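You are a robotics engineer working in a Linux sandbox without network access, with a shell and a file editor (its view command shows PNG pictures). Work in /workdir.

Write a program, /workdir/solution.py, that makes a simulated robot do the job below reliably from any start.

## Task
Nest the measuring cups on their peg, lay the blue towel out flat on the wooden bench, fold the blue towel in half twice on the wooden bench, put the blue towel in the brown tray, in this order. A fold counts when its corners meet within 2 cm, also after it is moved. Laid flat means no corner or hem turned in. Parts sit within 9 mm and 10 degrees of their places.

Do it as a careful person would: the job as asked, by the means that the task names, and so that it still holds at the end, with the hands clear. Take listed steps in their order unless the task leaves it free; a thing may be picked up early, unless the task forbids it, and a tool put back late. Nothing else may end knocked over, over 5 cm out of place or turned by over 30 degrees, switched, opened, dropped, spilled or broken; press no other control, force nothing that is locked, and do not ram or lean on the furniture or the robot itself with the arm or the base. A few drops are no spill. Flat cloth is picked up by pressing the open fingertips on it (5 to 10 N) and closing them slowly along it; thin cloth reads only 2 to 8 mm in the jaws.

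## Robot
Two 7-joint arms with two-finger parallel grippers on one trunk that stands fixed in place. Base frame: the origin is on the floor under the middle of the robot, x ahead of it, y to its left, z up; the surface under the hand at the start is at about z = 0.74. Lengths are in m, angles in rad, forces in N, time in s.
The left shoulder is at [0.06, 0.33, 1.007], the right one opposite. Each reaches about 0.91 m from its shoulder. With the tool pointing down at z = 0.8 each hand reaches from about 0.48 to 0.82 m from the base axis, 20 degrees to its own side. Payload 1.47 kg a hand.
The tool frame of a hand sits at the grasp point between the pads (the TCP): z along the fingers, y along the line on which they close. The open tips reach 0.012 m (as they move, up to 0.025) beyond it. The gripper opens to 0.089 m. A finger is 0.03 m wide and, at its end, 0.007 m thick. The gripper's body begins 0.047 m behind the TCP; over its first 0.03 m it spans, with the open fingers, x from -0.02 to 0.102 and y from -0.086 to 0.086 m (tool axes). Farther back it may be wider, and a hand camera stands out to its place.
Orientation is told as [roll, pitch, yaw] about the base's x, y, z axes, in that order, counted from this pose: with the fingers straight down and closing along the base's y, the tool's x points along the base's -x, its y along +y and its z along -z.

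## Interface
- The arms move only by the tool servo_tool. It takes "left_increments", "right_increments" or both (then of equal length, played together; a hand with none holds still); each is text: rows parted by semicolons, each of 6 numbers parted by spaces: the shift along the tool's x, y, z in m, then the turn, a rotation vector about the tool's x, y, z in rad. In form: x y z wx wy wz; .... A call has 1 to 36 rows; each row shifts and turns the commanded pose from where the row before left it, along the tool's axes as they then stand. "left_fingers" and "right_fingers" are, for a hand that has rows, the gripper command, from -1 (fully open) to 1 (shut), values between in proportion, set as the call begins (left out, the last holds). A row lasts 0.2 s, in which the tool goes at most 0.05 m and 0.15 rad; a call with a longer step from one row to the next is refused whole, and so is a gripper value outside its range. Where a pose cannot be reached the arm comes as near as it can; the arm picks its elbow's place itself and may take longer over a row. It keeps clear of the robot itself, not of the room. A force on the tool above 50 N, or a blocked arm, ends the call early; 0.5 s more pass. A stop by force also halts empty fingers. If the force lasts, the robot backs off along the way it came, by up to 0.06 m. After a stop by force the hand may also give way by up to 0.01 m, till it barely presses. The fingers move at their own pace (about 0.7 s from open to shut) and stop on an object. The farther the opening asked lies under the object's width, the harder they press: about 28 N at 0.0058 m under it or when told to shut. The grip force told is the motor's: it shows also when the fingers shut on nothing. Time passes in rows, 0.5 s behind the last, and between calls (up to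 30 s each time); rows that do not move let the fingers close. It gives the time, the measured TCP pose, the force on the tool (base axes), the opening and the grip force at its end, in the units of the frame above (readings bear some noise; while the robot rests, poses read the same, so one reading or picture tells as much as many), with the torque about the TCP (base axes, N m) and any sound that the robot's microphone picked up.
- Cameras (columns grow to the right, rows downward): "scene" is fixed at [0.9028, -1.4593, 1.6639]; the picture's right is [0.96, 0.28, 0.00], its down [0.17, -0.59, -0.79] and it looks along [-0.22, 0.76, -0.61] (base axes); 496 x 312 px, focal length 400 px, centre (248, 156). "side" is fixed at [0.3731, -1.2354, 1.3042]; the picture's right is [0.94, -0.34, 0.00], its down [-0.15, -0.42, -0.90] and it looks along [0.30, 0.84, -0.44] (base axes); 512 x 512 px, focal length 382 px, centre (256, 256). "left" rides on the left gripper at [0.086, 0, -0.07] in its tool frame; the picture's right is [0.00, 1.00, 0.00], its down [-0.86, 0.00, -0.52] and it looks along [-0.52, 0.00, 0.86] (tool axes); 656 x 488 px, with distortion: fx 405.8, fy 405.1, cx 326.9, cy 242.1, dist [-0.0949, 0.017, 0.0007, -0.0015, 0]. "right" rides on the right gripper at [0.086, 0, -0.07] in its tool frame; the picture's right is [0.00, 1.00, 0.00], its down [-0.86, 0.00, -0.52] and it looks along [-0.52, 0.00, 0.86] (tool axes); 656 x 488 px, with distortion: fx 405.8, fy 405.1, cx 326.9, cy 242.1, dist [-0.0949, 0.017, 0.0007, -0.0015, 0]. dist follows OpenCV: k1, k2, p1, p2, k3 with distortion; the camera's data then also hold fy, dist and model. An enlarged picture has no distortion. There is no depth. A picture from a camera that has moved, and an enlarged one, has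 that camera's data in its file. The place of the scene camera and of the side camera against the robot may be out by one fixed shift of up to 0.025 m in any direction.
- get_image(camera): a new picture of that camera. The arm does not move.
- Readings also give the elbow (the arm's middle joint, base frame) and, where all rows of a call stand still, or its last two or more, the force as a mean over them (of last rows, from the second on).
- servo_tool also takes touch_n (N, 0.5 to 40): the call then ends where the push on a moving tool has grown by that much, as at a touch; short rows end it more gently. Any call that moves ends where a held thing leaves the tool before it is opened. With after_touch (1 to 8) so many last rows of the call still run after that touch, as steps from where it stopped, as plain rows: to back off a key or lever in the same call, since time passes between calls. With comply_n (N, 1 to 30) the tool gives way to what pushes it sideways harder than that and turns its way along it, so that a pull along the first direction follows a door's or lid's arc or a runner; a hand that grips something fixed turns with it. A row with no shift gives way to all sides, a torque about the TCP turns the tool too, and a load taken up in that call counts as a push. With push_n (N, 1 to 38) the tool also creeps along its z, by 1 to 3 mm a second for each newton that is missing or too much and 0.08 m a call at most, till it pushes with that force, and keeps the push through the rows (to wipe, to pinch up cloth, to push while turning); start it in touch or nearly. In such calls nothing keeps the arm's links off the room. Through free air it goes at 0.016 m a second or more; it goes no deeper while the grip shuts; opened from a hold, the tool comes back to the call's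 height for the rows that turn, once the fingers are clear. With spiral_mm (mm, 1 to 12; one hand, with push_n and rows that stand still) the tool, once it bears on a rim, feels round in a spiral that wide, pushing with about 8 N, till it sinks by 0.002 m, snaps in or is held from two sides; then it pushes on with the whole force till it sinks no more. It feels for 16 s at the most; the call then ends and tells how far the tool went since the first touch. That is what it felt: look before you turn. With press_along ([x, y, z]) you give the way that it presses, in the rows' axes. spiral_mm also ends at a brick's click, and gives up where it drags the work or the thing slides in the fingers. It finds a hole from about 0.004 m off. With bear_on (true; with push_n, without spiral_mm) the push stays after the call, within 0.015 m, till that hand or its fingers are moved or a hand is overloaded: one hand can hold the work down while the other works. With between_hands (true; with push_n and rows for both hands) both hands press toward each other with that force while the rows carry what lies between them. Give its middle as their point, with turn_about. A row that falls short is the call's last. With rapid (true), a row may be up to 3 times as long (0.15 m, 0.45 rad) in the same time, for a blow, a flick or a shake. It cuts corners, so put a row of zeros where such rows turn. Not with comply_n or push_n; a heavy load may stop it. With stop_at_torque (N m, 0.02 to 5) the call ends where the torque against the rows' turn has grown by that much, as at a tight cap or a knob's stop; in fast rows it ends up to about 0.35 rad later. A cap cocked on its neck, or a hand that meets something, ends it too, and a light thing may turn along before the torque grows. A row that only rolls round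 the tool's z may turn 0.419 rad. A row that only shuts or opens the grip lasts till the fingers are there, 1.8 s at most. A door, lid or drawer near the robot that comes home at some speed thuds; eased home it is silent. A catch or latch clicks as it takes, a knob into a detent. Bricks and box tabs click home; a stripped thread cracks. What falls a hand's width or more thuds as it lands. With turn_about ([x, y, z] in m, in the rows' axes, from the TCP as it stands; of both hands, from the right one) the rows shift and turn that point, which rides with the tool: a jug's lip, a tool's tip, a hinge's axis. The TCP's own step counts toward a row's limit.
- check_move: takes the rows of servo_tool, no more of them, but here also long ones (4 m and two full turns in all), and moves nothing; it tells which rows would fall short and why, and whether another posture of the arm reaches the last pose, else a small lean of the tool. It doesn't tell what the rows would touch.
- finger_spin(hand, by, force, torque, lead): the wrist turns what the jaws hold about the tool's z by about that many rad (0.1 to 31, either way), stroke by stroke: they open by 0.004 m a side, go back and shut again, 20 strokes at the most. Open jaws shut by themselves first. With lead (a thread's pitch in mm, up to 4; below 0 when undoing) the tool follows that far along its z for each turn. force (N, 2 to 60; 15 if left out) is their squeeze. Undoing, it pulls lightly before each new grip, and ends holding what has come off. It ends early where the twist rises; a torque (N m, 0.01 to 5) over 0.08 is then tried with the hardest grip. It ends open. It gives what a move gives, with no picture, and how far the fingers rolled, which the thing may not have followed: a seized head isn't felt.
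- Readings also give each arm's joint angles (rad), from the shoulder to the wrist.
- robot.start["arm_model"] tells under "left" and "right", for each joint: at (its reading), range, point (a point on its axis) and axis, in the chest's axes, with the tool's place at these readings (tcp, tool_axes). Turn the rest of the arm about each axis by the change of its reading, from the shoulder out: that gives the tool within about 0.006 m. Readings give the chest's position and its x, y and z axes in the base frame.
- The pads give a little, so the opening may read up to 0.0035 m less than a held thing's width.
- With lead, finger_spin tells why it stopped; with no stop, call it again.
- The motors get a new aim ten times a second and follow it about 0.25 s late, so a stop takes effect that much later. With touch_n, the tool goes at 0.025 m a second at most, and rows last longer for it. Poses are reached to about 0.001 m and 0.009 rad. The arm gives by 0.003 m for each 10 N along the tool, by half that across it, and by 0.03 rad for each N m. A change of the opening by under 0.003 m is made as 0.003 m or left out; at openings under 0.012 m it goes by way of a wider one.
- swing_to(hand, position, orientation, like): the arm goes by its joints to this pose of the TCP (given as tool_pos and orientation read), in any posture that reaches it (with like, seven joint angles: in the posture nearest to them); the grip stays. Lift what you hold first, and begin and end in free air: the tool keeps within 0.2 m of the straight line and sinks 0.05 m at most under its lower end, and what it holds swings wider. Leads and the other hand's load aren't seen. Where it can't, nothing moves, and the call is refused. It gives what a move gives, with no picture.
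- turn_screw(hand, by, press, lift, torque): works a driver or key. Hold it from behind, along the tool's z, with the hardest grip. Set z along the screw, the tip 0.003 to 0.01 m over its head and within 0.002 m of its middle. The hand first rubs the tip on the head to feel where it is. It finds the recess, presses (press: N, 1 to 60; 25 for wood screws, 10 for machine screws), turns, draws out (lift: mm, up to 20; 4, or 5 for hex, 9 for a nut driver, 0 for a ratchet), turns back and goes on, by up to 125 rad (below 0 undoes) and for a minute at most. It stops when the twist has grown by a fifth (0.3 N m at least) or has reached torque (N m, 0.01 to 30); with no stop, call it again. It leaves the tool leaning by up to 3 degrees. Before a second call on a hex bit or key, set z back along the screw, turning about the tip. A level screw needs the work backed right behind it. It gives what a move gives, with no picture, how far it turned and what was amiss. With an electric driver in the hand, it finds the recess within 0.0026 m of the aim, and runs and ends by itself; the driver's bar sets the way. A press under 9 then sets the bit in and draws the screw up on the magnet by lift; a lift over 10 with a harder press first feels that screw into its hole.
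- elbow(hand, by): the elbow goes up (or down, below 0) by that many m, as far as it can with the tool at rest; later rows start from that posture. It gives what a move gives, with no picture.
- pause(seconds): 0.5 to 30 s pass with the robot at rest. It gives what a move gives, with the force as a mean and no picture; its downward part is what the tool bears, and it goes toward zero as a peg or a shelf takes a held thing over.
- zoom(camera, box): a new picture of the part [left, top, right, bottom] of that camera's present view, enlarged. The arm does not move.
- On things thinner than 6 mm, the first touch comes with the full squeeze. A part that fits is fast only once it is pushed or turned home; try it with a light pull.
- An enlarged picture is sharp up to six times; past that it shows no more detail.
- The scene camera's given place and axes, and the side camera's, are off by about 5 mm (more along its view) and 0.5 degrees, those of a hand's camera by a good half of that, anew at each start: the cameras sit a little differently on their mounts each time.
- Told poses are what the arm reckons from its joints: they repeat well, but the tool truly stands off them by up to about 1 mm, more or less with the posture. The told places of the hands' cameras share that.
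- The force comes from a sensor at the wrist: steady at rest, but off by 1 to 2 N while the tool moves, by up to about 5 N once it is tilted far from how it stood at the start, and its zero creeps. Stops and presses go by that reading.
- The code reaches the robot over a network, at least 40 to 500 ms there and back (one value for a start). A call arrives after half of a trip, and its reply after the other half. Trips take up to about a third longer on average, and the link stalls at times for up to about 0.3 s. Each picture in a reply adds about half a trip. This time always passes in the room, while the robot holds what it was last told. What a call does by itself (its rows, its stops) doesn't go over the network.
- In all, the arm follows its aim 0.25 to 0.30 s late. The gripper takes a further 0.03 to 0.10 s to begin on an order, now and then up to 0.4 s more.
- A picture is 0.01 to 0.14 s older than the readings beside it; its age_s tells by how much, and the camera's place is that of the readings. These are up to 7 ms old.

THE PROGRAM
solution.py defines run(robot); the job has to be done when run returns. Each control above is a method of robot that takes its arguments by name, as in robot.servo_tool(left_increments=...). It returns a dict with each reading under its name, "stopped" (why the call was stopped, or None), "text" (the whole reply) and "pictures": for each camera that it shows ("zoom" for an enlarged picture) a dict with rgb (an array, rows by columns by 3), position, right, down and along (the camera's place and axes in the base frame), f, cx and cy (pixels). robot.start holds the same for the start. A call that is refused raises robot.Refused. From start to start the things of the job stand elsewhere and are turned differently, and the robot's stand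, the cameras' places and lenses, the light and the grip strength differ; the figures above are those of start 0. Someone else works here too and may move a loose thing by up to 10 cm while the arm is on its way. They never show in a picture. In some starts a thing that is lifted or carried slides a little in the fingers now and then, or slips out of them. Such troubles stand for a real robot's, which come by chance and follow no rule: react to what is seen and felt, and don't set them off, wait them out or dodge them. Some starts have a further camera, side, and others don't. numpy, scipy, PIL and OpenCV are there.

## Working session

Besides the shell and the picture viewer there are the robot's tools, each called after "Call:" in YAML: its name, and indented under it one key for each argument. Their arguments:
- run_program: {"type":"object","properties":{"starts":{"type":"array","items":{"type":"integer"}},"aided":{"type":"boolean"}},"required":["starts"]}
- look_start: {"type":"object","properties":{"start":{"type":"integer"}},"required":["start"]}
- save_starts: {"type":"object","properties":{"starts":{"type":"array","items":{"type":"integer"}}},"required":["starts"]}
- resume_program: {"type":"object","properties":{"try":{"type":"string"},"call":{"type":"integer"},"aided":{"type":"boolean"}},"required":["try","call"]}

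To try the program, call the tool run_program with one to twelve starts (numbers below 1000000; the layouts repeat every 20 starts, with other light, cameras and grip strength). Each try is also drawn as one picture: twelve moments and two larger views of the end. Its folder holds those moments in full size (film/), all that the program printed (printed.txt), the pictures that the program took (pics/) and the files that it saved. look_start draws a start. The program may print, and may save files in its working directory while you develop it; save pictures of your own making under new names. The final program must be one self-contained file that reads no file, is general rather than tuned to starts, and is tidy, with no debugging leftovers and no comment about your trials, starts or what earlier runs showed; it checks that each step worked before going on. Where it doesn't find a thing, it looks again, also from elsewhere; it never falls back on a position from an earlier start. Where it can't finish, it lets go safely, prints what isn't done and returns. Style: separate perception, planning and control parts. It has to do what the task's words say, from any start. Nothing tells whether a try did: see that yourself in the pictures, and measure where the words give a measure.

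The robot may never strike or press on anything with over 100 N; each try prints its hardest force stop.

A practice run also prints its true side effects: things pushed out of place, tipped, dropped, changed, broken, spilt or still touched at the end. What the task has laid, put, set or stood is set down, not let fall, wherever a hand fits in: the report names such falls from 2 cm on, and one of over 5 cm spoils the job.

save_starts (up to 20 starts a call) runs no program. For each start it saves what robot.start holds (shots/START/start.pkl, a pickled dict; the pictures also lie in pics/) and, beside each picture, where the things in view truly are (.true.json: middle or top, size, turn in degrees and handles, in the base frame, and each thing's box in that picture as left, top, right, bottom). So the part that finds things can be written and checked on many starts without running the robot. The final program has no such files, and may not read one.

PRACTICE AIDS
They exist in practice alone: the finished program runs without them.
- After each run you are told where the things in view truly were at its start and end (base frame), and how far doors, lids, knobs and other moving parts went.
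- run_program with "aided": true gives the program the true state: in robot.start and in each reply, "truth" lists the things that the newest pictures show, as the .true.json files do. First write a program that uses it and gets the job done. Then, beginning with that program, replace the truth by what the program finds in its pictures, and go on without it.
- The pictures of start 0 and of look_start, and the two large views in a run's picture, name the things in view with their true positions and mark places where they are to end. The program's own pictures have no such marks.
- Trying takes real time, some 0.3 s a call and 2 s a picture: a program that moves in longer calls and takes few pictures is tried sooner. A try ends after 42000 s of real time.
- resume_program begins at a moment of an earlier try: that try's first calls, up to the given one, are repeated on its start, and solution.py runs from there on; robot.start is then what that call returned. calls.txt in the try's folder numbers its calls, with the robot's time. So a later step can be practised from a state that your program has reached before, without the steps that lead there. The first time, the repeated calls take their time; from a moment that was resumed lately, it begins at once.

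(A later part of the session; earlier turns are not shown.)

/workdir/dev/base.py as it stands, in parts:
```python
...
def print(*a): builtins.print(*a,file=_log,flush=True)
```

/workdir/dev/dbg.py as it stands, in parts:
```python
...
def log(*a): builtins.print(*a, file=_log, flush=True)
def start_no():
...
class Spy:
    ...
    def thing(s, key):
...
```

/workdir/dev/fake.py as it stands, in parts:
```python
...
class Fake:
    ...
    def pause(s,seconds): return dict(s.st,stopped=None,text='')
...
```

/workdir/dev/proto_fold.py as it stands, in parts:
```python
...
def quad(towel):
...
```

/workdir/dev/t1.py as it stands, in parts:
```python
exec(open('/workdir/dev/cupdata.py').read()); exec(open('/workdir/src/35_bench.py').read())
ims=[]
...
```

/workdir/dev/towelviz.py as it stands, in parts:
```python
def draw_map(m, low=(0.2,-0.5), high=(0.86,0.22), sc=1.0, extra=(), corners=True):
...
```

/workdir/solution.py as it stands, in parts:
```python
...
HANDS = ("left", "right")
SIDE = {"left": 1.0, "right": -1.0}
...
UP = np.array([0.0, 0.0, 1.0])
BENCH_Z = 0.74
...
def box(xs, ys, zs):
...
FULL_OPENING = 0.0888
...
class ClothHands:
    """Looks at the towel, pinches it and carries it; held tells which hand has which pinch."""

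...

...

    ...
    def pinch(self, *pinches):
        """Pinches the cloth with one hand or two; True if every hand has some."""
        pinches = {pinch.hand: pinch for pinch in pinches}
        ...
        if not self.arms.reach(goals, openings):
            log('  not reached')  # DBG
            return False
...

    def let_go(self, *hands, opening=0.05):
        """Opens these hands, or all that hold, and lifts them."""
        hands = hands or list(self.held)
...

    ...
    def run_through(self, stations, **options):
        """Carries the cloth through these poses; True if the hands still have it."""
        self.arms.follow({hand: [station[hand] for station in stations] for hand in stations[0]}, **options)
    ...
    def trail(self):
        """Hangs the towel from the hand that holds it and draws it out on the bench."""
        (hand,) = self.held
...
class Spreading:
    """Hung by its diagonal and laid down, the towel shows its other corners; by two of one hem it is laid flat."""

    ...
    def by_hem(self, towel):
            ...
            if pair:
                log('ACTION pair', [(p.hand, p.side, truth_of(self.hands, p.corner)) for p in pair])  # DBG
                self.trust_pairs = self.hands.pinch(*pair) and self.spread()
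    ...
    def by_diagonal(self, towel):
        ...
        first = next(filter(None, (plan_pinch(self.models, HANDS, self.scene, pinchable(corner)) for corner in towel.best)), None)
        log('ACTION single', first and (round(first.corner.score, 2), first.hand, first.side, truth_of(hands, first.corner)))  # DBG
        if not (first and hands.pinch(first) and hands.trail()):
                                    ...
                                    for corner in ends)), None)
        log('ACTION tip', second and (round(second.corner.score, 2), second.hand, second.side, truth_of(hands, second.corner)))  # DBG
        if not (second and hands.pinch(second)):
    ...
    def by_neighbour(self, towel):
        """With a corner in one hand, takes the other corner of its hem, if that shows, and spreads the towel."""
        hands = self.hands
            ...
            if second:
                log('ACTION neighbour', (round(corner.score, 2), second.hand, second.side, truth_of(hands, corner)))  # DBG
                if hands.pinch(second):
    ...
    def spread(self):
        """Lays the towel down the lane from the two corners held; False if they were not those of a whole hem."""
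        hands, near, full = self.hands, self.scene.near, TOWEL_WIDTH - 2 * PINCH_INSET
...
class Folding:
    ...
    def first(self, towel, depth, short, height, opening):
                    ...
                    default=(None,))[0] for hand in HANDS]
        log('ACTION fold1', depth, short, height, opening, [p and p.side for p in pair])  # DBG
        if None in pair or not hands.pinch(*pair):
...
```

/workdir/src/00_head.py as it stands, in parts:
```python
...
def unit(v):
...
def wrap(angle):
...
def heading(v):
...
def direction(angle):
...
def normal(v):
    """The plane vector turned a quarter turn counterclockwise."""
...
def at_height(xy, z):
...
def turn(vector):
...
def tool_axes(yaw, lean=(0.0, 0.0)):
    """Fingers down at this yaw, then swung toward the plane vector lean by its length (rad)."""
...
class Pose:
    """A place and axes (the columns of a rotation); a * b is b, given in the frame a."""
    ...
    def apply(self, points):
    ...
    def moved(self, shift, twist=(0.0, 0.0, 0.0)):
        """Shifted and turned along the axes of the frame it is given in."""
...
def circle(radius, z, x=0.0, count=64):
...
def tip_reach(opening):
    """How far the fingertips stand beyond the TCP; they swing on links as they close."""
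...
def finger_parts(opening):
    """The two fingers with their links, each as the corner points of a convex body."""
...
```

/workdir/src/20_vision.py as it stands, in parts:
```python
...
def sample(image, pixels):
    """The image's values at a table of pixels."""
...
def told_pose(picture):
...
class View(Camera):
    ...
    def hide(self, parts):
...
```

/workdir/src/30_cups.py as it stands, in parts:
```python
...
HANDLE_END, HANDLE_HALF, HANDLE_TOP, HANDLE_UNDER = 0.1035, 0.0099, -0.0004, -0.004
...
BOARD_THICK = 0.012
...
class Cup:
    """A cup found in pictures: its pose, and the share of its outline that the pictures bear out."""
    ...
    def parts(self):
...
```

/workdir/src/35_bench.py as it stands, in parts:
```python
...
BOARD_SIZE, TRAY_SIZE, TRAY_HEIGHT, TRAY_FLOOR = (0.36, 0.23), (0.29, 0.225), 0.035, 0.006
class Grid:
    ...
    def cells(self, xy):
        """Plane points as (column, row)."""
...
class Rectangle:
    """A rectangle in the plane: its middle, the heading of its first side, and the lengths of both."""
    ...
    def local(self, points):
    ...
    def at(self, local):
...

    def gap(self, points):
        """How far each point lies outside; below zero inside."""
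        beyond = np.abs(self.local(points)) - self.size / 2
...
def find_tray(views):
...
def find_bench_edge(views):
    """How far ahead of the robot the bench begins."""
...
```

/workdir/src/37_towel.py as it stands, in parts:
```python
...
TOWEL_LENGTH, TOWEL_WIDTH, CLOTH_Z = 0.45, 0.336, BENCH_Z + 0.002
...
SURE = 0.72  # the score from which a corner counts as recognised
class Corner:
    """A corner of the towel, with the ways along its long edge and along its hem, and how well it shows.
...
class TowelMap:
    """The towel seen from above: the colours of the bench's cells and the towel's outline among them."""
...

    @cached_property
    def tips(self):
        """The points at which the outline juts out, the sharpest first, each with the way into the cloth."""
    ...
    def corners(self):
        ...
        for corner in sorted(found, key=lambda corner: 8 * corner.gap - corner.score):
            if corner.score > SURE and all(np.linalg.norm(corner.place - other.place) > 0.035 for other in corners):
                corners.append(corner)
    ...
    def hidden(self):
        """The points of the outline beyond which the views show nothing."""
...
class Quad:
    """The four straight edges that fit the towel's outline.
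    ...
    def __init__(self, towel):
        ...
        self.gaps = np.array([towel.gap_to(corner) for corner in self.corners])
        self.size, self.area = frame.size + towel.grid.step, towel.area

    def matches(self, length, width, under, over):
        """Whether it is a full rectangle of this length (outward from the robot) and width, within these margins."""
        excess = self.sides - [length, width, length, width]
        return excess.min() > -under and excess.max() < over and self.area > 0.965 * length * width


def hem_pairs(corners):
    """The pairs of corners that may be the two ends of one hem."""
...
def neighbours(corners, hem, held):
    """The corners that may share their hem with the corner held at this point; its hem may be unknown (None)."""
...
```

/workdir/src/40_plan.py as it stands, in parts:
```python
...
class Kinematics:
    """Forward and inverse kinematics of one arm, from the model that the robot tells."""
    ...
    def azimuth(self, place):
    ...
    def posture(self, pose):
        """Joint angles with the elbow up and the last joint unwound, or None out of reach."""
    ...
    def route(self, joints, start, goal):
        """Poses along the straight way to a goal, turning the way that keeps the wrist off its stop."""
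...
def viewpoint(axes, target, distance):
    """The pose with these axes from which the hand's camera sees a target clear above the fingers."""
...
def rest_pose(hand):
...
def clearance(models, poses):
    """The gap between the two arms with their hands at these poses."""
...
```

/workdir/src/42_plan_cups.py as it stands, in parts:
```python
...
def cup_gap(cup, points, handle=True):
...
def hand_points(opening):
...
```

View /workdir/tmp/a.png

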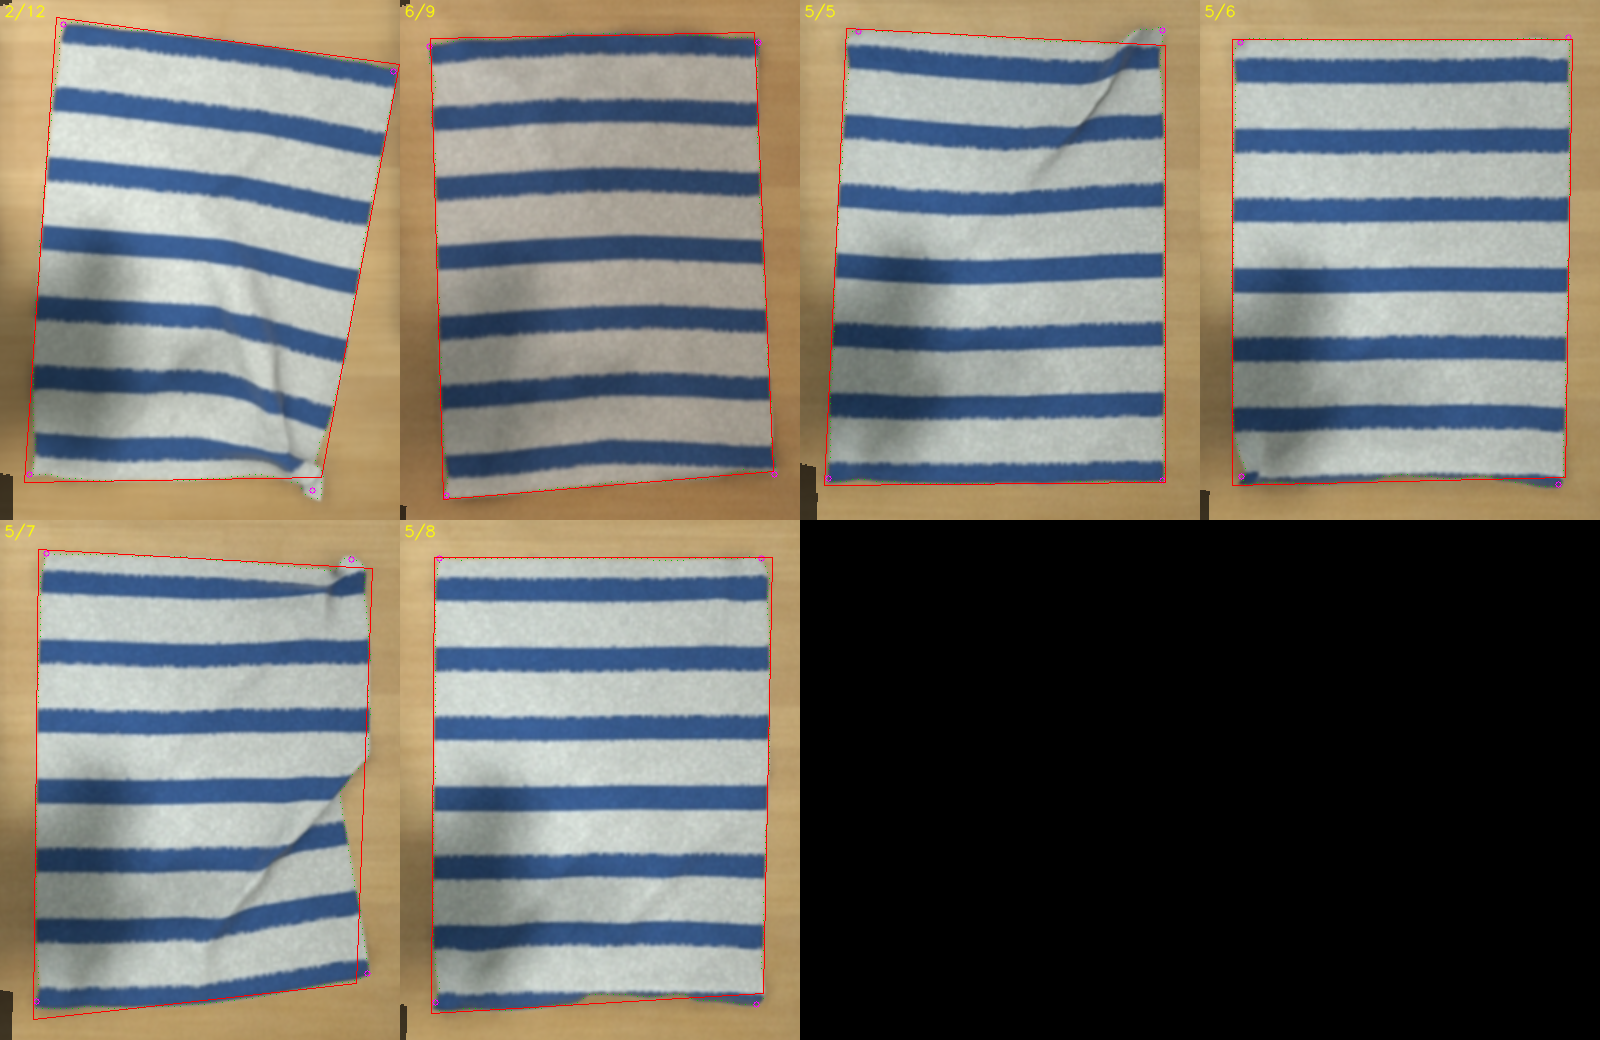

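```bash
cd /workdir; cat > src/44_plan_towel.py <<'EOF'


# ----------------------------------------------------------------------------
# Planning: the towel
# ----------------------------------------------------------------------------
STYLE = dict(slant=np.pi / 4, depth=0.04, inset=0.018, height=0.03, lead=0.0, slack=0.002)  # DBG
OUTSIDE = 0.01  # the outer finger comes down so far beside the cloth
SHUT_TIPS = np.array([0.0, 0.0, tip_reach(0.0)])


class Scene:
    """What stands around the towel, and the free lane between the tray and the cups."""

    def __init__(self, edge, tray, board, cups):
        self.edge, self.tray, self.board, self.cups = edge, tray, board, cups
        self.parts = [part for cup in cups for part in cup.parts()]
        beside = np.concatenate([board.border()] + [(part[:, None] + circle(0.015, 0.0, count=4)).reshape(-1, 3)[::3, :2]
                                                    for part in self.parts])
        self.obstacles = np.r_[tray.border(), beside]
        self.lane = (tray.corners()[:, 1].max() + beside[:, 1].min()) / 2
        self.bed = self.place(Rectangle((max(edge + 0.035, 0.3) + TOWEL_LENGTH / 2, self.lane), 0.0,
                                        (TOWEL_LENGTH, TOWEL_WIDTH)), (-0.3, 0.3))

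    def may_be_cloth(self, xy):
        return (xy[..., 0] > self.edge) & (self.board.gap(xy) > 0.004)

    def floor(self, xy):
        """The height over the bench of what bears the cloth at this point."""
        return TRAY_FLOOR * (self.tray.gap(xy) < 0) + BOARD_THICK * (self.board.gap(xy) < 0)

    def room(self, points):
        """The least gap between these points and the tray's rim, the board and the cups."""
        rim = np.maximum(np.abs(self.tray.gap(points) + 0.003) - 0.006, points[:, 2] - BENCH_Z - TRAY_HEIGHT)
        board = np.maximum(self.board.gap(points), points[:, 2] - BENCH_Z - BOARD_THICK)
        return min(gaps.min() for gaps in [rim, board] + [cup_gap(cup, points) - 0.01 for cup in self.cups])

    def place(self, wish, angles, margin=0.035):
        """The rectangle near the wished one, with its heading in this range, that has room around it."""
        shifts = box(np.arange(-0.04, 0.13, 0.01), np.arange(-0.15, 0.15, 0.005), (0.0,))[:, :2]
        best = (np.inf, wish)
        for angle in np.linspace(*angles, 13):
            turned = Rectangle(wish.middle, angle, wish.size)
            room = np.minimum(turned.gap(self.obstacles - shifts[:, None]).min(1),
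                              turned.corners()[:, 0].min() + shifts[:, 0] - self.edge)
            costs = (8 * np.maximum(margin - room, 0) + 20 * np.maximum(0.012 - room, 0) + np.abs(shifts) @ [1.0, 0.2]
                     + 0.2 * abs(angle - wish.angle))
            if costs.min() < best[0]:
                best = costs.min(), Rectangle(wish.middle + shifts[costs.argmin()], angle, wish.size)
        return best[1]


def overhead(model, target, distance):
    """A viewpoint over a point of the bench from which the picture runs along the lane."""
    across = np.array([0.0, -model.side])
    for lean in np.arange(0.0, 0.9, 0.1):
        axes = tool_axes(heading(-across), 0.37 * across + lean * direction(model.azimuth(target)))
        pose = viewpoint(axes, at_height(target, BENCH_Z), distance * (1 - 0.15 * lean))
        if model.strain(pose) < 0.95:
            break
    return pose


def tips_pose(xy, height, camera, lean=(0.0, 0.0), opening=0.0):
    """The pose with the middle of the fingertips so high over a point of the bench and the camera to that side."""
    axes = tool_axes(heading(-np.asarray(camera)), lean)
    return Pose(at_height(xy, BENCH_Z + height) - tip_reach(opening) * axes[:, 2], axes)


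def holding_pose(model, xy, height, camera, lean=np.zeros(2)):
    """The like pose of shut fingertips, which leans in or out from the wished lean as reach demands."""
    outward = direction(model.azimuth(xy))
    near = np.linalg.norm(xy - 0.25 * lean - model.shoulder[:2]) < 0.32 and height < 0.26
    best = (np.inf, None)
    for more in np.arange(0.0, -0.9, -0.05) if near else np.arange(0.0, 1.5, 0.05):
        pose = tips_pose(xy, height, camera, lean + more * outward)
        strain = model.strain(pose)
        if strain < best[0] or best[0] == np.inf:
            best = strain, pose
        if strain < 0.96:
            break
    return best[1]


class Pinch:
    """A hand's grip on the cloth: the jaws gather a ridge at a spot, from which it runs on along edge.

    Side is 1 if the camera stands over that ridge and -1 if it stands opposite.
    """

    def __init__(self, hand, spot, edge, side, opening, lean=np.zeros(2), height=0.0, corner=None):
        self.hand, self.spot, self.edge, self.side, self.opening, self.corner = hand, spot, edge, side, opening, corner
        self.pose = tips_pose(spot, height + 0.015 * np.linalg.norm(lean), side * edge, lean, opening)

    def carried(self, model, xy, height, edge, lean=np.zeros(2)):
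        """The hand's pose when it holds the cloth there, with the ridge running this way."""
        return holding_pose(model, np.asarray(xy), height, self.side * np.asarray(edge), lean)


def slanted(inward, along):
    """The ways across and along the ridge that is pinched at a corner with these edges."""
    cos, sin = np.cos(STYLE['slant']), np.sin(STYLE['slant'])
    return cos * inward + sin * along, cos * along - sin * inward


def pinches(model, hand, scene, corner):
    """The ways in which a hand can pinch a corner, each with its drawback."""
    way, edge = slanted(corner.inward, corner.along)
    depth, slant = STYLE['depth'], STYLE['slant']
    begin = max(corner.gap - 0.004, 0.0) * np.sin(2 * slant)
    spot = corner.place + (begin + (depth - OUTSIDE) / 2) * way + (STYLE['inset'] + 1.4 * max(corner.gap - 0.008, 0)) * np.cos(2 * slant) * edge
    outward = edge * np.sign(edge @ direction(model.azimuth(spot)))
    for side in (1, -1):
        for lean in (0.0, 0.15, -0.15, 0.3, -0.3, 0.45):
            pinch = Pinch(hand, spot, edge, side, depth + OUTSIDE, lean * outward, scene.floor(spot), corner)
            strain = model.strain(pinch.pose)
            if strain < 0.97:
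                tips = pinch.pose.apply([[0, 0.03, 0], [0, -0.03, 0]])
                points = pinch.pose.moved(0.004 * UP).apply(hand_points(pinch.opening))
                if scene.room(points) > 0.002 and tips[:, 0].min() > scene.edge - 0.005:
                    yield pinch, max(strain, 0.6) + 2 * abs(lean) + 0.2 * (side < 0)
                break


def blind_corner(point, way):
    """A stand-in for a corner that is not recognised, at a tip of the cloth."""
    return Corner(point, unit(way - normal(way)), unit(way + normal(way)))


def turns_freely(model, pinch):
    """Whether the wrist can follow the pinched hem as that is swung across the lane and laid down."""
    edges = [slanted(np.array([body, 0.0]), np.array([0.0, -model.side]))[1] for body in (0.0, face(pinch))]
    poses = [pinch.pose] + [pinch.carried(model, xy, 0.0, edge) for xy, edge in zip((pinch.spot, (0.5, 0.1 * model.side)), edges)]
    joints = [model.posture(pose) for pose in poses]
    return all(found is not None for found in joints) and np.abs(np.diff([found[6] for found in joints])).max() < 2.2


def face(pinch):
    """1 if the cloth must trail away from the robot to lie with the same face up as it was pinched, else -1."""
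    return SIDE[pinch.hand] * np.sign(pinch.corner.inward @ normal(pinch.corner.along))


def plan_pinch(models, hands, scene, corner, others=None, hem=False):
    """The best pinch on a corner by one of these hands, clear of the others' poses; or None."""
    options = [option for hand in hands for option in pinches(models[hand], hand, scene, corner)]
    for pinch, _ in sorted(options, key=lambda option: option[1]):
        if hem and not turns_freely(models[pinch.hand], pinch):
            continue
        if not others or all(clearance(models, {**others, pinch.hand: pinch.pose.moved(lift * UP)}) > 0.015 for lift in (0, 0.11)):
            return pinch
    return None


def plan_pair(models, scene, corners):
    """Pinches for both hands on the two corners of a hem, or None."""
    for left, right in sorted((corners, corners[::-1]), key=lambda pair: pair[1].place[1] - pair[0].place[1]):
        first = left.place[1] > right.place[1] - 0.08 and plan_pinch(models, ["left"], scene, left, hem=True)
        second = first and plan_pinch(models, ["right"], scene, right, {"left": first.pose}, hem=True)
        if second:
            return first, second
    return None


def plan_trail(scene, hand):
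    """Points and heights along which one hand draws the hanging towel out on the bench."""
    start, end = np.array([[0.33, -0.07 * SIDE[hand]], [0.70, 0.16 * SIDE[hand]]]) + [0.0, scene.lane - 0.04]
    return [(start + share * (end - start), height) for share, height in ((0, 0.58), (0.08, 0.53), (0.4, 0.44), (1, 0.22))]


def plan_laying(start, end, drop, height):
    """Points and heights by which hanging cloth is laid down; it first touches at a flat slant."""
    return [(start, drop + 0.06)] + [(start + along * (end - start), height + (1 - down) * (drop - height))
                                     for along, down in ((0.06, 0.0), (0.3, 0.2), (0.7, 0.66), (1.0, 1.0))]


def plan_doubling(tail, way, drop):
    """Points and heights by which doubled cloth is brushed over the bench and laid out from its tail."""
    return [(tail + (share * (drop + 0.09) - 0.09) * way, height) for share, height in
            ((0.0, drop + 0.03), (0.05, drop + 0.01), (0.5, drop - 0.045), (0.85, 0.035), (1.0, 0.014))]


def plan_drag(spot, way, tray):
    """Points, heights and headings by which the folded towel is drawn, fold first, over the rim into the tray."""
    into = -tray.axes[1]
    end = tray.middle + (TOWEL_WIDTH / 4 - 0.02) * into
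    lead = np.linalg.norm(end - spot) / 3
    handles = np.array([spot, spot + 0.7 * lead * way, end - 1.6 * lead * into, end])
    t = np.linspace(0, 1, 13)[:, None]
    points = np.hstack([(1 - t) ** 3, 3 * t * (1 - t) ** 2, 3 * t * t * (1 - t), t ** 3]) @ handles
    past_rim = tray.size[1] / 2 - tray.local(points)[:, 1]
    heights = np.interp(past_rim, (-0.12, -0.04, 0.03, 0.12, past_rim[-1]), (0.03, STYLE.get('lift', 0.085), STYLE.get('lift', 0.085), 0.045, 0.024))
    turned = np.interp(t[:, 0], (0.0, 0.6), (0.0, wrap(heading(into) - heading(way))))
    return list(zip(points, heights, heading(way) + turned))[1:]
EOF
python3 - <<'EOF'
p='/workdir/src/35_bench.py'; s=open(p).read()
s=s.replace('''    def gap(self, points):
        """How far each point lies outside''','''    def border(self):
        return np.linspace(self.corners(), np.roll(self.corners(), 1, 0), 12, endpoint=False).reshape(-1, 2)

    def gap(self, points):
        """How far each point lies outside''')
open(p,'w').write(s)
p='/workdir/src/37_towel.py'; s=open(p).read()
s=s.replace('''        self.size, self.area = frame.size + towel.grid.step, towel.area
''','''        self.area = towel.area
        self.lengths = [towel.chord(*ends) for ends in np.linspace(self.corners[[0, 1]], self.corners[[3, 2]], 12)[1:-1]]
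        self.widths = [towel.chord(*ends) for ends in np.linspace(self.corners[[0, 3]], self.corners[[1, 2]], 12)[1:-1]]
''')
s=s.replace('''        excess = self.sides - [length, width, length, width]
        return excess.min() > -under and excess.max() < over and self.area > 0.965 * length * width
''','''        excess = np.r_[np.subtract(self.lengths, length), np.subtract(self.widths, width)]
        return excess.min() > -under and excess.max() < over

    def hems(self):
        """The pairs of corners at the ends of those sides that are as long as a hem, the neatest first."""
        pairs = []
        for k in np.flatnonzero(np.abs(self.sides - TOWEL_WIDTH) < 0.03):
            ends = [(k, k - 1, (k + 1) % 4), ((k + 1) % 4, (k + 2) % 4, k)]
            pairs.append([Corner(self.corners[at], *(unit(self.corners[other] - self.corners[at]) for other in others),
                                 "any", 1.0, self.gaps[at]) for at, *others in ends])
        return sorted((pair for pair in pairs if max(corner.gap for corner in pair) < 0.026),
                      key=lambda pair: sum(corner.gap for corner in pair))
''')
s=s.replace('''    @cached_property
    def tips(self):''','''    def chord(self, start, end):
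        """The length of the cloth on the line through two points."""
        way = unit(end - start)
        points = start + np.arange(-0.04, (end - start) @ way + 0.04, 0.001)[:, None] * way
        return 0.001 * float(sample(self.mask.astype(np.float32), self.grid.cells(points)[None]).sum())

    @cached_property
    def tips(self):''')
s=s.replace('''            if corner.score > SURE and all(''','''            sure = corner.score > (SURE if corner.gap < 0.018 else 0.93) and corner.gap < 0.026
            if sure and all(''')
open(p,'w').write(s)
EOF
cat > src/70_toweljob.py <<'EOF'


# ----------------------------------------------------------------------------
# Control: handling cloth
# ----------------------------------------------------------------------------
class ClothHands:
    """Looks at the towel, pinches it and carries it; held tells which hand has which pinch."""

    def __init__(self, arms, eyes, scene):
        self.arms, self.eyes, self.scene, self.models = arms, eyes, scene, arms.model
        self.held = {}

    def free(self):
        return [hand for hand in ("right", "left") if hand not in self.held]

    def holders(self):
        return {hand: self.arms.pose(hand) for hand in self.held}

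    def tips(self, hand):
        return self.arms.pose(hand).apply(SHUT_TIPS)

    def span(self):
        return float(np.linalg.norm(self.tips("left") - self.tips("right")))

    def lift_clear(self, hands):
        lifts = {hand: 0.9 - self.arms.place(hand)[2] for hand in hands if self.arms.place(hand)[2] < 0.89}
        if lifts:
            self.arms.shift({hand: lift * UP for hand, lift in lifts.items()})

    def view(self, target, distance):
        """A view from over a point of the bench, by a hand that is free."""
        free = self.free()
        self.lift_clear(free)
        goals = {hand: rest_pose(hand) for hand in free}
        goals[free[0]] = overhead(self.models[free[0]], target, distance)
        self.arms.reach(goals, {hand: FULL_OPENING for hand in free})
        view = self.eyes.look(free[0])
        view.hide(self.scene.parts)
        return view

    def look(self, target, distance=0.58):
        """A map of the towel about a point; with empty hands, from a second place too if a part is out of sight."""
        views = [self.view(target, distance)]
        towel = TowelMap(views, self.scene)
        if not self.held and towel.found and len(towel.hidden()) > 60:
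            towel = TowelMap(views + [self.view((towel.hidden().mean(0) + towel.middle) / 2, 0.58)], self.scene)
        record(self, towel)  # DBG
        return towel

    def holds(self):
        return all(self.arms.opening(hand) > 0.0007 for hand in self.held)

    def set_on(self, pinches, push):
        """Brings the open fingertips down on the cloth; False if the hands do not get there."""
        openings = {pinch.hand: pinch.opening for pinch in pinches}
        goals = {**{hand: rest_pose(hand) for hand in self.free()},
                 **{pinch.hand: pinch.pose.moved(0.11 * UP) for pinch in pinches}}
        if not self.arms.reach(goals, openings):
            log('  not reached')  # DBG
            return False
        self.arms.follow({pinch.hand: [pinch.pose.moved(0.05 * UP), pinch.pose.moved(0.008 * UP)] for pinch in pinches}, speed=0.12)
        self.arms.grip(openings, rows=4, push_n=push)
        self.held.update({pinch.hand: pinch for pinch in pinches})
        return True

    def pinch(self, *pinches):
        """Pinches the cloth with one hand or two; True if every hand has some."""
        if not self.set_on(pinches, 7):
            return False
        self.arms.grip({pinch.hand: 0.0 for pinch in pinches}, rows=4, push_n=7)
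        self.arms.shift({pinch.hand: 0.02 * UP for pinch in pinches}, speed=0.1)
        log('  PINCH', {pinch.hand: self.arms.opening(pinch.hand) for pinch in pinches})  # DBG
        return self.holds()

    def let_go(self, *hands, opening=0.05):
        """Opens these hands, or all that hold, and lifts them."""
        hands = hands or list(self.held)
        if hands:
            self.arms.grip({hand: opening for hand in hands})
            self.lift_clear(hands)
        self.held = {hand: pinch for hand, pinch in self.held.items() if hand not in hands}

    def station(self, xy, height, span=0.0, across=np.array([0.0, 1.0]), body=None, lean=np.zeros(2)):
        """Poses for the hands that hold the towel, side by side around a point, their ridges facing each other.

        With body, the way in which the towel trails, they are turned as its corners will lie.
        """
        poses = {}
        for hand, pinch in self.held.items():
            inward = -SIDE[hand] * across
            edge = inward if body is None else slanted(body, inward)[1]
            poses[hand] = pinch.carried(self.models[hand], xy - inward * span / 2, height, edge, lean)
        return poses

    def run_through(self, stations, **options):
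        """Carries the cloth through these poses; True if the hands still have it."""
        self.arms.follow({hand: [station[hand] for station in stations] for hand in stations[0]}, **options)
        return self.holds()

    def trail(self):
        """Hangs the towel from the hand that holds it and draws it out on the bench."""
        (hand,) = self.held
        way = plan_trail(self.scene, hand)
        self.arms.shift({hand: at_height((way[0][0] - self.arms.place(hand)[:2]) * [0.3, 0.7], 0.2)})
        self.arms.travel(self.station(*way[0]))
        self.arms.pause(1.0)
        return self.holds() and self.run_through([self.station(*point) for point in way[1:]], speed=0.2)

    def hang(self, xy, height, span, **stance):
        """Lifts the towel between both hands, which keep apart on their way."""
        goal = self.station(xy + [0.05, 0.0], 0.75 * height, span, **stance)
        routes = {hand: self.models[hand].route(self.arms.joints(hand), self.arms.aim[hand], goal[hand]) for hand in HANDS}
        for left, right in zip(routes["left"], routes["right"]):
            apart = (left.place - right.place) * [1, 1, 0]
            widen = max(min(span, 0.25) - np.linalg.norm(apart), 0.0) / 2 * unit(apart)
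            left.place, right.place = left.place + widen, right.place - widen
        self.arms.follow(routes)
        return self.run_through([self.station(xy, height, span, **stance)])

    def stretch(self, longest):
        """Draws the towel taut between the hands; gives the span."""
        apart = unit(self.tips("left") - self.tips("right"))
        self.arms.shift({hand: SIDE[hand] * apart * (longest - self.span()) / 2 for hand in HANDS}, speed=0.025, touch_n=3)
        log('  SPAN', round(self.span(), 3), 'of', round(longest, 3), self.arms.force('left'), self.arms.force('right'))  # DBG
        self.arms.robot.towel()  # DBG
        return self.span()


# ----------------------------------------------------------------------------
# Control: laying the towel flat
# ----------------------------------------------------------------------------
class Spreading:
    """Hung by its diagonal and laid down, the towel shows its other corners; by two of one hem it is laid flat."""

    def __init__(self, hands):
        self.hands, self.scene, self.models = hands, hands.scene, hands.models
        self.trust_pairs = True

    def step(self, towel):
        """One go at the towel."""
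        if not self.by_hem(towel):
            self.by_diagonal(towel.corners + [blind_corner(*tip) for tip in towel.tips])
        self.hands.let_go()

    def first_pinch(self, corners, **options):
        hands = self.hands
        return next(filter(None, (plan_pinch(self.models, hands.free(), self.scene, corner, hands.holders(), **options)
                                  for corner in corners)), None)

    def by_hem(self, towel):
        trusted, self.trust_pairs = self.trust_pairs, True
        pairs = Quad(towel).hems() if towel.area > 0.88 * TOWEL_LENGTH * TOWEL_WIDTH else []
        pairs = order_pairs(self, pairs)  # DBG
        for corners in pairs + list(hem_pairs(towel.corners)) if trusted else []:
            pair = plan_pair(self.models, self.scene, corners)
            if pair:
                log('ACTION pair', [(p.hand, p.side, truth_of(self.hands, p.corner)) for p in pair])  # DBG
                self.trust_pairs = self.hands.pinch(*pair) and self.spread()
                return True
        return False

    def by_diagonal(self, corners):
        hands, y = self.hands, self.scene.lane - 0.03
        first = self.first_pinch(corners)
        log('ACTION single', first and (round(first.corner.score, 2), first.hand, first.side, truth_of(hands, first.corner)))  # DBG
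        if not (first and hands.pinch(first) and hands.trail()):
            return
        towel = hands.look(np.array([0.46, y]), 0.48)
        if not towel.found or first.corner.hem and self.by_neighbour(towel):
            return
        back = unit(plan_trail(self.scene, first.hand)[0][0] - hands.tips(first.hand)[:2])
        ends = sorted(towel.tips, key=lambda tip: -tip[0] @ back)[:2]
        second = self.first_pinch(next((corner for corner in towel.corners if np.linalg.norm(corner.place - tip[0]) < 0.02),
                                       blind_corner(*tip)) for tip in ends)
        log('ACTION tip', second and (round(second.corner.score, 2), second.hand, second.side, truth_of(hands, second.corner)))  # DBG
        if not (second and hands.pinch(second) and hands.hang(np.array([0.34, y]), 0.47, np.clip(hands.span() - 0.03, 0.22, 0.47))):
            return
        span = hands.stretch(0.53)
        way = plan_laying(np.array([0.3, y]), np.array([0.68, y]), np.interp(span, (0.36, 0.46), (0.42, 0.28)), 0.045)
        if hands.holds() and hands.run_through([hands.station(*point, span - 0.01) for point in way], speed=0.2):
            hands.let_go(second.hand if first.corner.score > second.corner.score else first.hand)
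            self.by_neighbour(hands.look(np.array([0.46, y]), 0.48))

    def by_neighbour(self, towel):
        """With a corner in one hand, takes the other corner of its hem, if that shows, and spreads the towel."""
        hands = self.hands
        (first,) = hands.held.values()
        second = towel.found and self.first_pinch(neighbours(towel.corners, first.corner.hem, hands.tips(first.hand)), hem=True)
        log('ACTION neighbour', second and (round(second.corner.score, 2), second.hand, second.side, truth_of(hands, second.corner)))  # DBG
        if second and hands.pinch(second):
            self.spread()
        return bool(second)

    def spread(self):
        """Lays the towel down the lane from the two corners held; False if they were not those of a whole hem."""
        hands, bed = self.hands, self.scene.bed
        # A corner falls open best when it is laid with the same face up as it was pinched.
        faces = [face(pinch) for pinch in hands.held.values() if pinch.corner.hem]
        body = bed.axes[0] * (1 if sum(faces) > 0 else -1)
        log('  SPREAD faces', faces, STYLE)  # DBG
        close_shots(hands, 'pinched')  # DBG
        inset = np.interp(STYLE['slant'], (0, np.pi / 4, np.pi / 2), (STYLE['depth'], 0.707 * STYLE['depth'], STYLE['inset']))
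        drop, stance = TOWEL_LENGTH - inset, dict(across=bed.axes[1], body=body)
        if not hands.hang(np.array([0.55 if body[0] > 0 else 0.36, bed.middle[1]]), drop + 0.07, 0.25, **stance):
            return False
        span = hands.stretch(TOWEL_WIDTH - 0.005)
        way = plan_laying(bed.middle + (TOWEL_LENGTH / 2 + 0.03) * body, bed.middle - (TOWEL_LENGTH / 2 - inset) * body, drop, STYLE['height'])
        if hands.holds():
            hands.run_through([hands.station(*point, span - STYLE['slack'], lean=-body * STYLE['lead'] * (k == len(way) - 1), **stance) for k, point in enumerate(way)], speed=0.2)
        close_shots(hands, 'laid')  # DBG
        self.last = (faces, body)  # DBG
        return TOWEL_WIDTH - 0.085 < span < TOWEL_WIDTH - 0.01


# ----------------------------------------------------------------------------
# Control: folding the towel and putting it away
# ----------------------------------------------------------------------------
class Folding:
    """Folds the towel by lifting it along its middle and laying it down doubled; then draws it into the tray."""

    OPENING, INSET = 0.05, 0.02

    def __init__(self, hands):
        self.hands, self.scene, self.models = hands, hands.scene, hands.models

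    def first(self, quad):
        half = self.scene.place(Rectangle((0.475, self.scene.lane), 0.3, (TOWEL_LENGTH / 2, TOWEL_WIDTH)), (0.0, 0.4))
        self.double(quad.middles[[0, 2]], (1, 1), half.middle, -half.axes[0], TOWEL_LENGTH / 2)
        return half.middle

    def second(self, quad):
        tray = self.scene.tray
        wish = Rectangle(tray.at([0.0, tray.size[1] / 2 + 0.09 + TOWEL_WIDTH / 4]), tray.angle, (TOWEL_LENGTH / 2, TOWEL_WIDTH / 2))
        wish.middle[0] = np.clip(wish.middle[0], 0.45, 0.52)
        quarter = self.scene.place(wish, (0.1, 0.4), 0.06)
        self.double(quad.middles[[3, 1]], (-1, 1), quarter.middle, -quarter.axes[1], TOWEL_WIDTH / 2)
        return quarter.middle

    def double(self, ends, sides, middle, way, length):
        """Lifts the towel by the line between two ends, the left hand's first, and lays it down this way."""
        hands, line = self.hands, unit(ends[0] - ends[1])
        pinches = [Pinch(hand, end - SIDE[hand] * self.INSET * line, -SIDE[hand] * line, side, self.OPENING)
                   for hand, end, side in zip(HANDS, ends, sides)]
        log('ACTION fold', middle, way)  # DBG
        if hands.pinch(*pinches) and max(hands.arms.opening(hand) for hand in HANDS) < 0.009:
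            drop, span = length - self.OPENING / 2, hands.span() - 0.002
            across = normal(way) * np.sign(normal(way) @ line)
            stations = [hands.station(*point, span, across, lean=-0.35 * way)
                        for point in plan_doubling(middle - length / 2 * way, way, drop)]
            log('  clear', np.array([clearance(self.models, s) for s in stations]), [[round(self.models[h].strain(s[h]), 2) for s in stations] for h in HANDS])  # DBG
            hands.arms.shift({hand: (drop - 0.03) * UP for hand in HANDS}, speed=0.12)
            if hands.run_through(stations[:1], speed=0.12):
                hands.arms.pause(1.0)
                hands.arms.robot.towel()  # DBG
                hands.run_through(stations[1:], speed=0.1)
                hands.arms.robot.towel()  # DBG
                hands.arms.grip({hand: 0.04 for hand in HANDS})
                hands.arms.shift({hand: at_height(0.035 * way, 0.01) for hand in HANDS}, speed=0.08)
        hands.let_go(opening=0.04)

    def put_away(self, quad):
        """Scoops up the middle of the last fold and draws the towel after it."""
        hands, arms, tray = self.hands, self.hands.arms, self.scene.tray
        edge = unit(quad.corners[3] - quad.corners[2])
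        way = -normal(edge)
        spot = quad.middles[2] - 0.0075 * way
        pinch = Pinch("right", spot, edge, 1, 0.045, -0.22 * way, 0.002)
        log('ACTION carry', spot, way)  # DBG
        if hands.set_on([pinch], 5):
            for opening in (0.03, 0.016, 0.0):
                follow = arms.aim["right"].moved(at_height(-way * (arms.opening("right") - opening) / 2, 0.0))
                arms.follow({"right": [follow] * (1 if opening else 3)}, openings={"right": opening}, push_n=5)
            arms.shift({"right": 0.02 * UP}, speed=0.1)
            log('  PINCH', arms.opening('right'))  # DBG
            if arms.opening("right") > 0.003:
                path = plan_drag(hands.tips("right")[:2], way, tray)
                hands.run_through([{"right": pinch.carried(self.models["right"], xy, height, normal(direction(angle)), -0.3 * direction(angle))}
                                   for xy, height, angle in path], speed=0.08)
                hands.arms.robot.towel()  # DBG
                arms.grip({"right": 0.03})
                arms.shift({"right": at_height(-0.012 * tray.axes[1], 0.015)}, speed=0.08)
        hands.let_go(opening=0.03)
        return tray.middle
EOF
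cat > dev/towel_dbg.py <<'EOF'
import glob, json
def truth_of(job, corner):
    t = job.arms.robot.thing('towel')
    if not t: return ''
    K = np.array(t['own_corners']); k = np.linalg.norm(K[:, :2] - corner.place, axis=1).argmin()
    return '%s gap%.0f true#%d err %s z%.3f' % (corner.hem, corner.gap * 1000, k, np.round((corner.place - K[k, :2]) * 1000), K[k, 2])
NLOOK = [0]
def record(job, towel):
    r = job.arms.robot; t = r.thing('towel'); NLOOK[0] += 1
    log('LOOK', NLOOK[0], 'call', r.n, 't=%.0f' % r.t, 'held', {h: p.corner and p.corner.hem for h, p in job.held.items()}, 'area %.3f' % (towel.area / .1512 if towel.found else 0), 'open', t and t.get('lies_open'),
        [('%.2f' % c.score, truth_of(job, c)) for c in towel.corners] if towel.found and not FOLDED[0] else '', t and t['own_corners'])
    if towel.found and (towel.area > 0.13 or FOLDED[0]):
        q = Quad(towel); log('  QUAD sides', q.sides, 'gaps', np.round(q.gaps * 1000), 'len', np.round(np.array(q.lengths) * 1000).astype(int), 'wid', np.round(np.array(q.widths) * 1000).astype(int))
    y = job.scene.lane if not towel.found or abs(towel.middle[1] - job.scene.lane) < 0.15 else towel.middle[1]
    im = draw_map(towel, (0.2, y - 0.3), (0.84, y + 0.3), extra=t['own_corners'] if t else (), corners=not FOLDED[0])
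    cv2.imwrite('map_%02d.png' % NLOOK[0], im)
FOLDED = [0]
def order_pairs(job, pairs): return pairs
def close_shots(hands, tag): pass
def setup(robot, cups=True):
    r = Spy(robot); arms = Arms(r); eyes = Eyes(arms)
    views = survey(arms, eyes)
    job = CupJob(arms, eyes, views['left'])
    tray = find_tray(views['right'])
    edge = find_bench_edge(views['left'] + views['right'])
    if cups:
        arms.travel({'right': rest_pose('right')}); log('CUPS', job.run())
    scene = Scene(edge, tray, job.board, [c for c in job.cups.values() if c and (cups or job.board.gap(c.pose.place) < 0)])
    log('SCENE edge %.3f lane %.3f' % (edge, scene.lane), scene.bed.middle, scene.bed.angle)
    return r, arms, eyes, ClothHands(arms, eyes, scene)

def fold_errors(r, tag):
    t = r.thing('towel'); K = np.array(t['own_corners']) if t else None
    if t: log('ERR', tag, 'pairs', np.round((K[0] - K[1]) * 1000), np.round((K[3] - K[2]) * 1000), 'max4 %.0f' % (1000 * max(np.linalg.norm(a - b) for a in K for b in K)), 'flat4 %.0f' % (1000 * max(np.linalg.norm((a - b)[:2]) for a in K for b in K)), 'top', t['top_z'], np.round((K - K.mean(0) * [1, 1, 0] - [0, 0, 0.741]) * 1000).astype(int).tolist())
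def load_pic(f):
    d = json.load(open(f[:-4] + '.json')); d['rgb'] = cv2.imread(f)[:, :, ::-1].copy(); return d
def resume_setup(robot, run):
    """Rebuilds what the survey of an earlier try found."""
    first = pickle.load(open('/workdir/shots/%d/start.pkl' % start_no(), 'rb'))
    r = Spy(robot); now = dict(robot.start); r.start = first
    arms = Arms(r); eyes = Eyes(arms); views = {}
    for hand in HANDS:
        pics = [load_pic(f) for f in sorted(glob.glob('/workdir/runs/%s_start%d/pics/*_%s.png' % (run, start_no(), hand)))[1:5]]
        tools = [told_pose(p) * eyes.tool_in_camera[hand] for p in pics]
        views[hand] = eyes.calibrate(hand, [(p, t, [t.apply(part) for part in finger_parts(FULL_OPENING)]) for p, t in zip(pics, tools)])[1:]
    job = CupJob(arms, eyes, views['left'])
    scene = Scene(find_bench_edge(views['left'] + views['right']), find_tray(views['right']), job.board, [job.cups['teal']])
    arms.state = now; arms.aim = {hand: arms.pose(hand) for hand in HANDS}
    return r, arms, eyes, ClothHands(arms, eyes, scene)
def run_no():
    import re
    m = re.search(r'(\d+)_', os.path.basename(os.getcwd())); return int(m.group(1)) if m else 0
EOF
cat > tmp/t2.py <<'EOF'
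__name__='x'
exec(open('/workdir/dev/test_rect.py').read())
import json
first=pickle.load(open('/workdir/shots/1/start.pkl','rb')); M={h:Kinematics(first,h) for h in HANDS}
for s in range(20):
    T={}
    for f in glob.glob('/workdir/shots/%d/pics/*.true.json'%s):
        j=json.load(open(f))
        for t in (j if isinstance(j,list) else j.get('things',[])): T[t['name']]=t
    b=T['wooden bench']; c=T['cup board']; t=T['linen tray']; k=T.get('teal measuring cup')
    yaw=np.radians(k['yaw']-90); cup=Cup('teal',Pose(at_height(np.array(k['centre'][:2])-direction(yaw)*(HANDLE_END-0.0519)/2,0.792),turn([0,0,yaw])))
    t0=time.time()
    sc=Scene(b['top'][0]-b['size'][1]/2-0.009,Rectangle(t['top'],np.radians(t['yaw']+90),TRAY_SIZE),Rectangle(c['centre'],np.radians(c['yaw']+90),BOARD_SIZE),[cup])
    half=sc.place(Rectangle((0.475, sc.lane), 0.3, (TOWEL_LENGTH / 2, TOWEL_WIDTH)), (0.0, 0.4))
    tray=sc.tray
    wish = Rectangle(tray.at([0.0, tray.size[1] / 2 + 0.09 + TOWEL_WIDTH / 4]), tray.angle, (TOWEL_LENGTH / 2, TOWEL_WIDTH / 2))
    wish.middle[0] = np.clip(wish.middle[0], 0.45, 0.52)
    q = sc.place(wish, (0.1, 0.4), 0.06)
    f=lambda r:'%s %.2f room %.3f'%(r.middle,r.angle,r.gap(sc.obstacles).min())
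    out=[]
    for r,way,L,span,sides,line in ((half,-half.axes[0],.225,.296,(1,1),half.axes[1]),(q,-q.axes[1],.168,.185,(-1,1),q.axes[0])):
        st=[{h:holding_pose(M[h],xy+SIDE[h]*line*span/2,z,-SIDE[h]*line*sd,-0.35*way) for h,sd in zip(HANDS,sides)} for xy,z in plan_doubling(r.middle-L/2*way,way,L-.025)]
        out.append('cl %.3f str %.2f room %.3f lean %s'%(min(clearance(M,x) for x in st),max(M[h].strain(x[h]) for x in st for h in HANDS),min(sc.room(x[h].apply(hand_points(0.04))) for x in st for h in HANDS),np.array([-st[-1][h].axes[:2,2]@way for h in HANDS]).round(2)))
    P={h:Pinch(h,half.middle+SIDE[h]*half.axes[0]*0.0925,-SIDE[h]*half.axes[0],sd,0.05).pose for h,sd in zip(HANDS,(-1,1))}
    print(s,'bed',f(sc.bed),'| half',f(half),out[0],'| g2 cl %.3f'%clearance(M,P),'| q',f(q),out[1],'%.1f'%(time.time()-t0))
EOF
python3 tmp/t2.py
```

```text
0 bed [ 0.526 -0.154] 0.00 room 0.093 | half [ 0.475 -0.154] 0.30 room 0.077 cl 0.060 str 0.94 room 0.065 lean [0.34 0.3 ] | g2 cl 0.030 | q [ 0.45  -0.269] 0.15 room 0.083 cl -0.002 str 0.92 room 0.033 lean [-0.26  0.34] 1.9
1 bed [ 0.526 -0.051] 0.00 room 0.057 | half [ 0.475 -0.051] 0.30 room 0.038 cl 0.060 str 0.87 room 0.021 lean [0.34 0.34] | g2 cl 0.030 | q [ 0.52  -0.134] 0.10 room 0.063 cl -0.005 str 0.81 room 0.017 lean [0.01 0.34] 1.8
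2 bed [ 0.525 -0.088] 0.00 room 0.040 | half [ 0.475 -0.088] 0.10 room 0.036 cl 0.060 str 0.95 room 0.025 lean [0.34 0.34] | g2 cl 0.030 | q [ 0.45  -0.132] 0.10 room 0.073 cl 0.011 str 0.92 room 0.022 lean [0.15 0.34] 1.8
3 bed [ 0.646 -0.121] -0.30 room 0.023 | half [ 0.585 -0.066] 0.23 room 0.026 cl 0.060 str 0.88 room -0.009 lean [0.34 0.34] | g2 cl 0.030 | q [ 0.52 -0.09] 0.10 room 0.061 cl 0.001 str 0.79 room 0.019 lean [0.1  0.34] 1.9
4 bed [ 0.525 -0.078] 0.10 room 0.036 | half [ 0.475 -0.068] 0.30 room 0.038 cl 0.060 str 0.88 room 0.031 lean [0.34 0.34] | g2 cl 0.030 | q [ 0.45  -0.137] 0.18 room 0.072 cl 0.009 str 0.80 room 0.021 lean [0.1  0.34] 1.9
5 bed [ 0.525 -0.09 ] 0.00 room 0.059 | half [ 0.475 -0.09 ] 0.30 room 0.036 cl 0.060 str 0.94 room 0.019 lean [0.34 0.34] | g2 cl 0.030 | q [ 0.45  -0.146] 0.10 room 0.078 cl 0.007 str 0.85 room 0.026 lean [0.11 0.34] 1.9
6 bed [ 0.525 -0.081] 0.00 room 0.068 | half [ 0.475 -0.081] 0.30 room 0.048 cl 0.060 str 0.89 room 0.032 lean [0.34 0.34] | g2 cl 0.030 | q [ 0.45  -0.149] 0.10 room 0.082 cl 0.007 str 0.90 room 0.028 lean [0.11 0.34] 1.9
7 bed [ 0.525 -0.116] 0.00 room 0.069 | half [ 0.475 -0.116] 0.30 room 0.045 cl 0.060 str 0.86 room 0.028 lean [0.34 0.3 ] | g2 cl 0.030 | q [ 0.45  -0.182] 0.10 room 0.078 cl 0.002 str 0.88 room 0.026 lean [0.02 0.34] 1.9
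8 bed [ 0.526 -0.072] 0.00 room 0.081 | half [ 0.475 -0.072] 0.30 room 0.064 cl 0.060 str 0.86 room 0.039 lean [0.34 0.34] | g2 cl 0.030 | q [ 0.484 -0.161] 0.10 room 0.071 cl -0.003 str 0.93 room 0.020 lean [-0.    0.34] 1.9
9 bed [ 0.525 -0.06 ] 0.00 room 0.035 | half [ 0.475 -0.06 ] 0.03 room 0.035 cl 0.060 str 0.86 room 0.043 lean [0.34 0.34] | g2 cl 0.023 | q [ 0.45 -0.12] 0.20 room 0.071 cl 0.012 str 0.78 room 0.019 lean [0.14 0.34] 1.9
10 bed [ 0.525 -0.105] 0.00 room 0.040 | half [ 0.475 -0.105] 0.30 room 0.038 cl 0.060 str 0.85 room 0.031 lean [0.34 0.3 ] | g2 cl 0.030 | q [ 0.45 -0.17] 0.20 room 0.074 cl 0.007 str 0.96 room 0.023 lean [0.05 0.34] 1.9
11 bed [ 0.526 -0.027] 0.00 room 0.016 | half [ 0.455 -0.047] 0.30 room 0.023 cl 0.060 str 0.91 room 0.029 lean [0.34 0.34] | g2 cl 0.030 | q [ 0.46  -0.096] 0.35 room 0.062 cl 0.017 str 0.77 room 0.015 lean [0.17 0.34] 1.8
12 bed [ 0.525 -0.095] 0.00 room 0.099 | half [ 0.475 -0.095] 0.30 room 0.083 cl 0.060 str 0.96 room 0.054 lean [0.34 0.34] | g2 cl 0.030 | q [ 0.45  -0.207] 0.12 room 0.082 cl -0.001 str 0.83 room 0.028 lean [-0.07  0.34] 1.9
13 bed [ 0.525 -0.102] 0.00 room 0.056 | half [ 0.475 -0.102] 0.30 room 0.041 cl 0.060 str 0.85 room 0.028 lean [0.34 0.3 ] | g2 cl 0.030 | q [ 0.45  -0.165] 0.10 room 0.082 cl 0.005 str 0.88 room 0.028 lean [0.07 0.34] 1.9
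14 bed [0.525 0.03 ] 0.00 room 0.048 | half [0.475 0.03 ] 0.30 room 0.048 cl 0.060 str 0.85 room 0.045 lean [0.34 0.34] | g2 cl 0.030 | q [ 0.45  -0.054] 0.40 room 0.060 cl 0.026 str 0.88 room 0.014 lean [0.3  0.34] 1.8
15 bed [ 0.525 -0.018] 0.00 room 0.059 | half [ 0.475 -0.018] 0.30 room 0.053 cl 0.060 str 0.84 room 0.039 lean [0.34 0.34] | g2 cl 0.030 | q [ 0.45  -0.102] 0.20 room 0.069 cl 0.015 str 0.77 room 0.019 lean [0.18 0.34] 1.9
16 bed [ 0.525 -0.081] 0.00 room 0.050 | half [ 0.475 -0.081] 0.30 room 0.046 cl 0.060 str 0.89 room 0.022 lean [0.34 0.34] | g2 cl 0.030 | q [ 0.469 -0.156] 0.10 room 0.062 cl 0.001 str 0.93 room 0.015 lean [0.03 0.34] 2.0
17 bed [ 0.525 -0.061] 0.00 room 0.057 | half [ 0.475 -0.061] 0.30 room 0.048 cl 0.060 str 0.88 room 0.027 lean [0.34 0.34] | g2 cl 0.030 | q [ 0.508 -0.149] 0.10 room 0.064 cl -0.004 str 0.86 room 0.019 lean [0.01 0.34] 2.1
18 bed [ 0.525 -0.069] 0.00 room 0.041 | half [ 0.475 -0.079] 0.27 room 0.038 cl 0.060 str 0.88 room 0.032 lean [0.34 0.34] | g2 cl 0.030 | q [ 0.45  -0.138] 0.20 room 0.074 cl 0.009 str 0.79 room 0.024 lean [0.1  0.34] 2.0
19 bed [ 0.526 -0.067] 0.00 room 0.055 | half [ 0.475 -0.067] 0.30 room 0.044 cl 0.060 str 0.88 room 0.015 lean [0.34 0.34] | g2 cl 0.030 | q [ 0.52  -0.149] 0.10 room 0.061 cl -0.007 str 0.78 room 0.015 lean [-0.03  0.34] 2.0
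```

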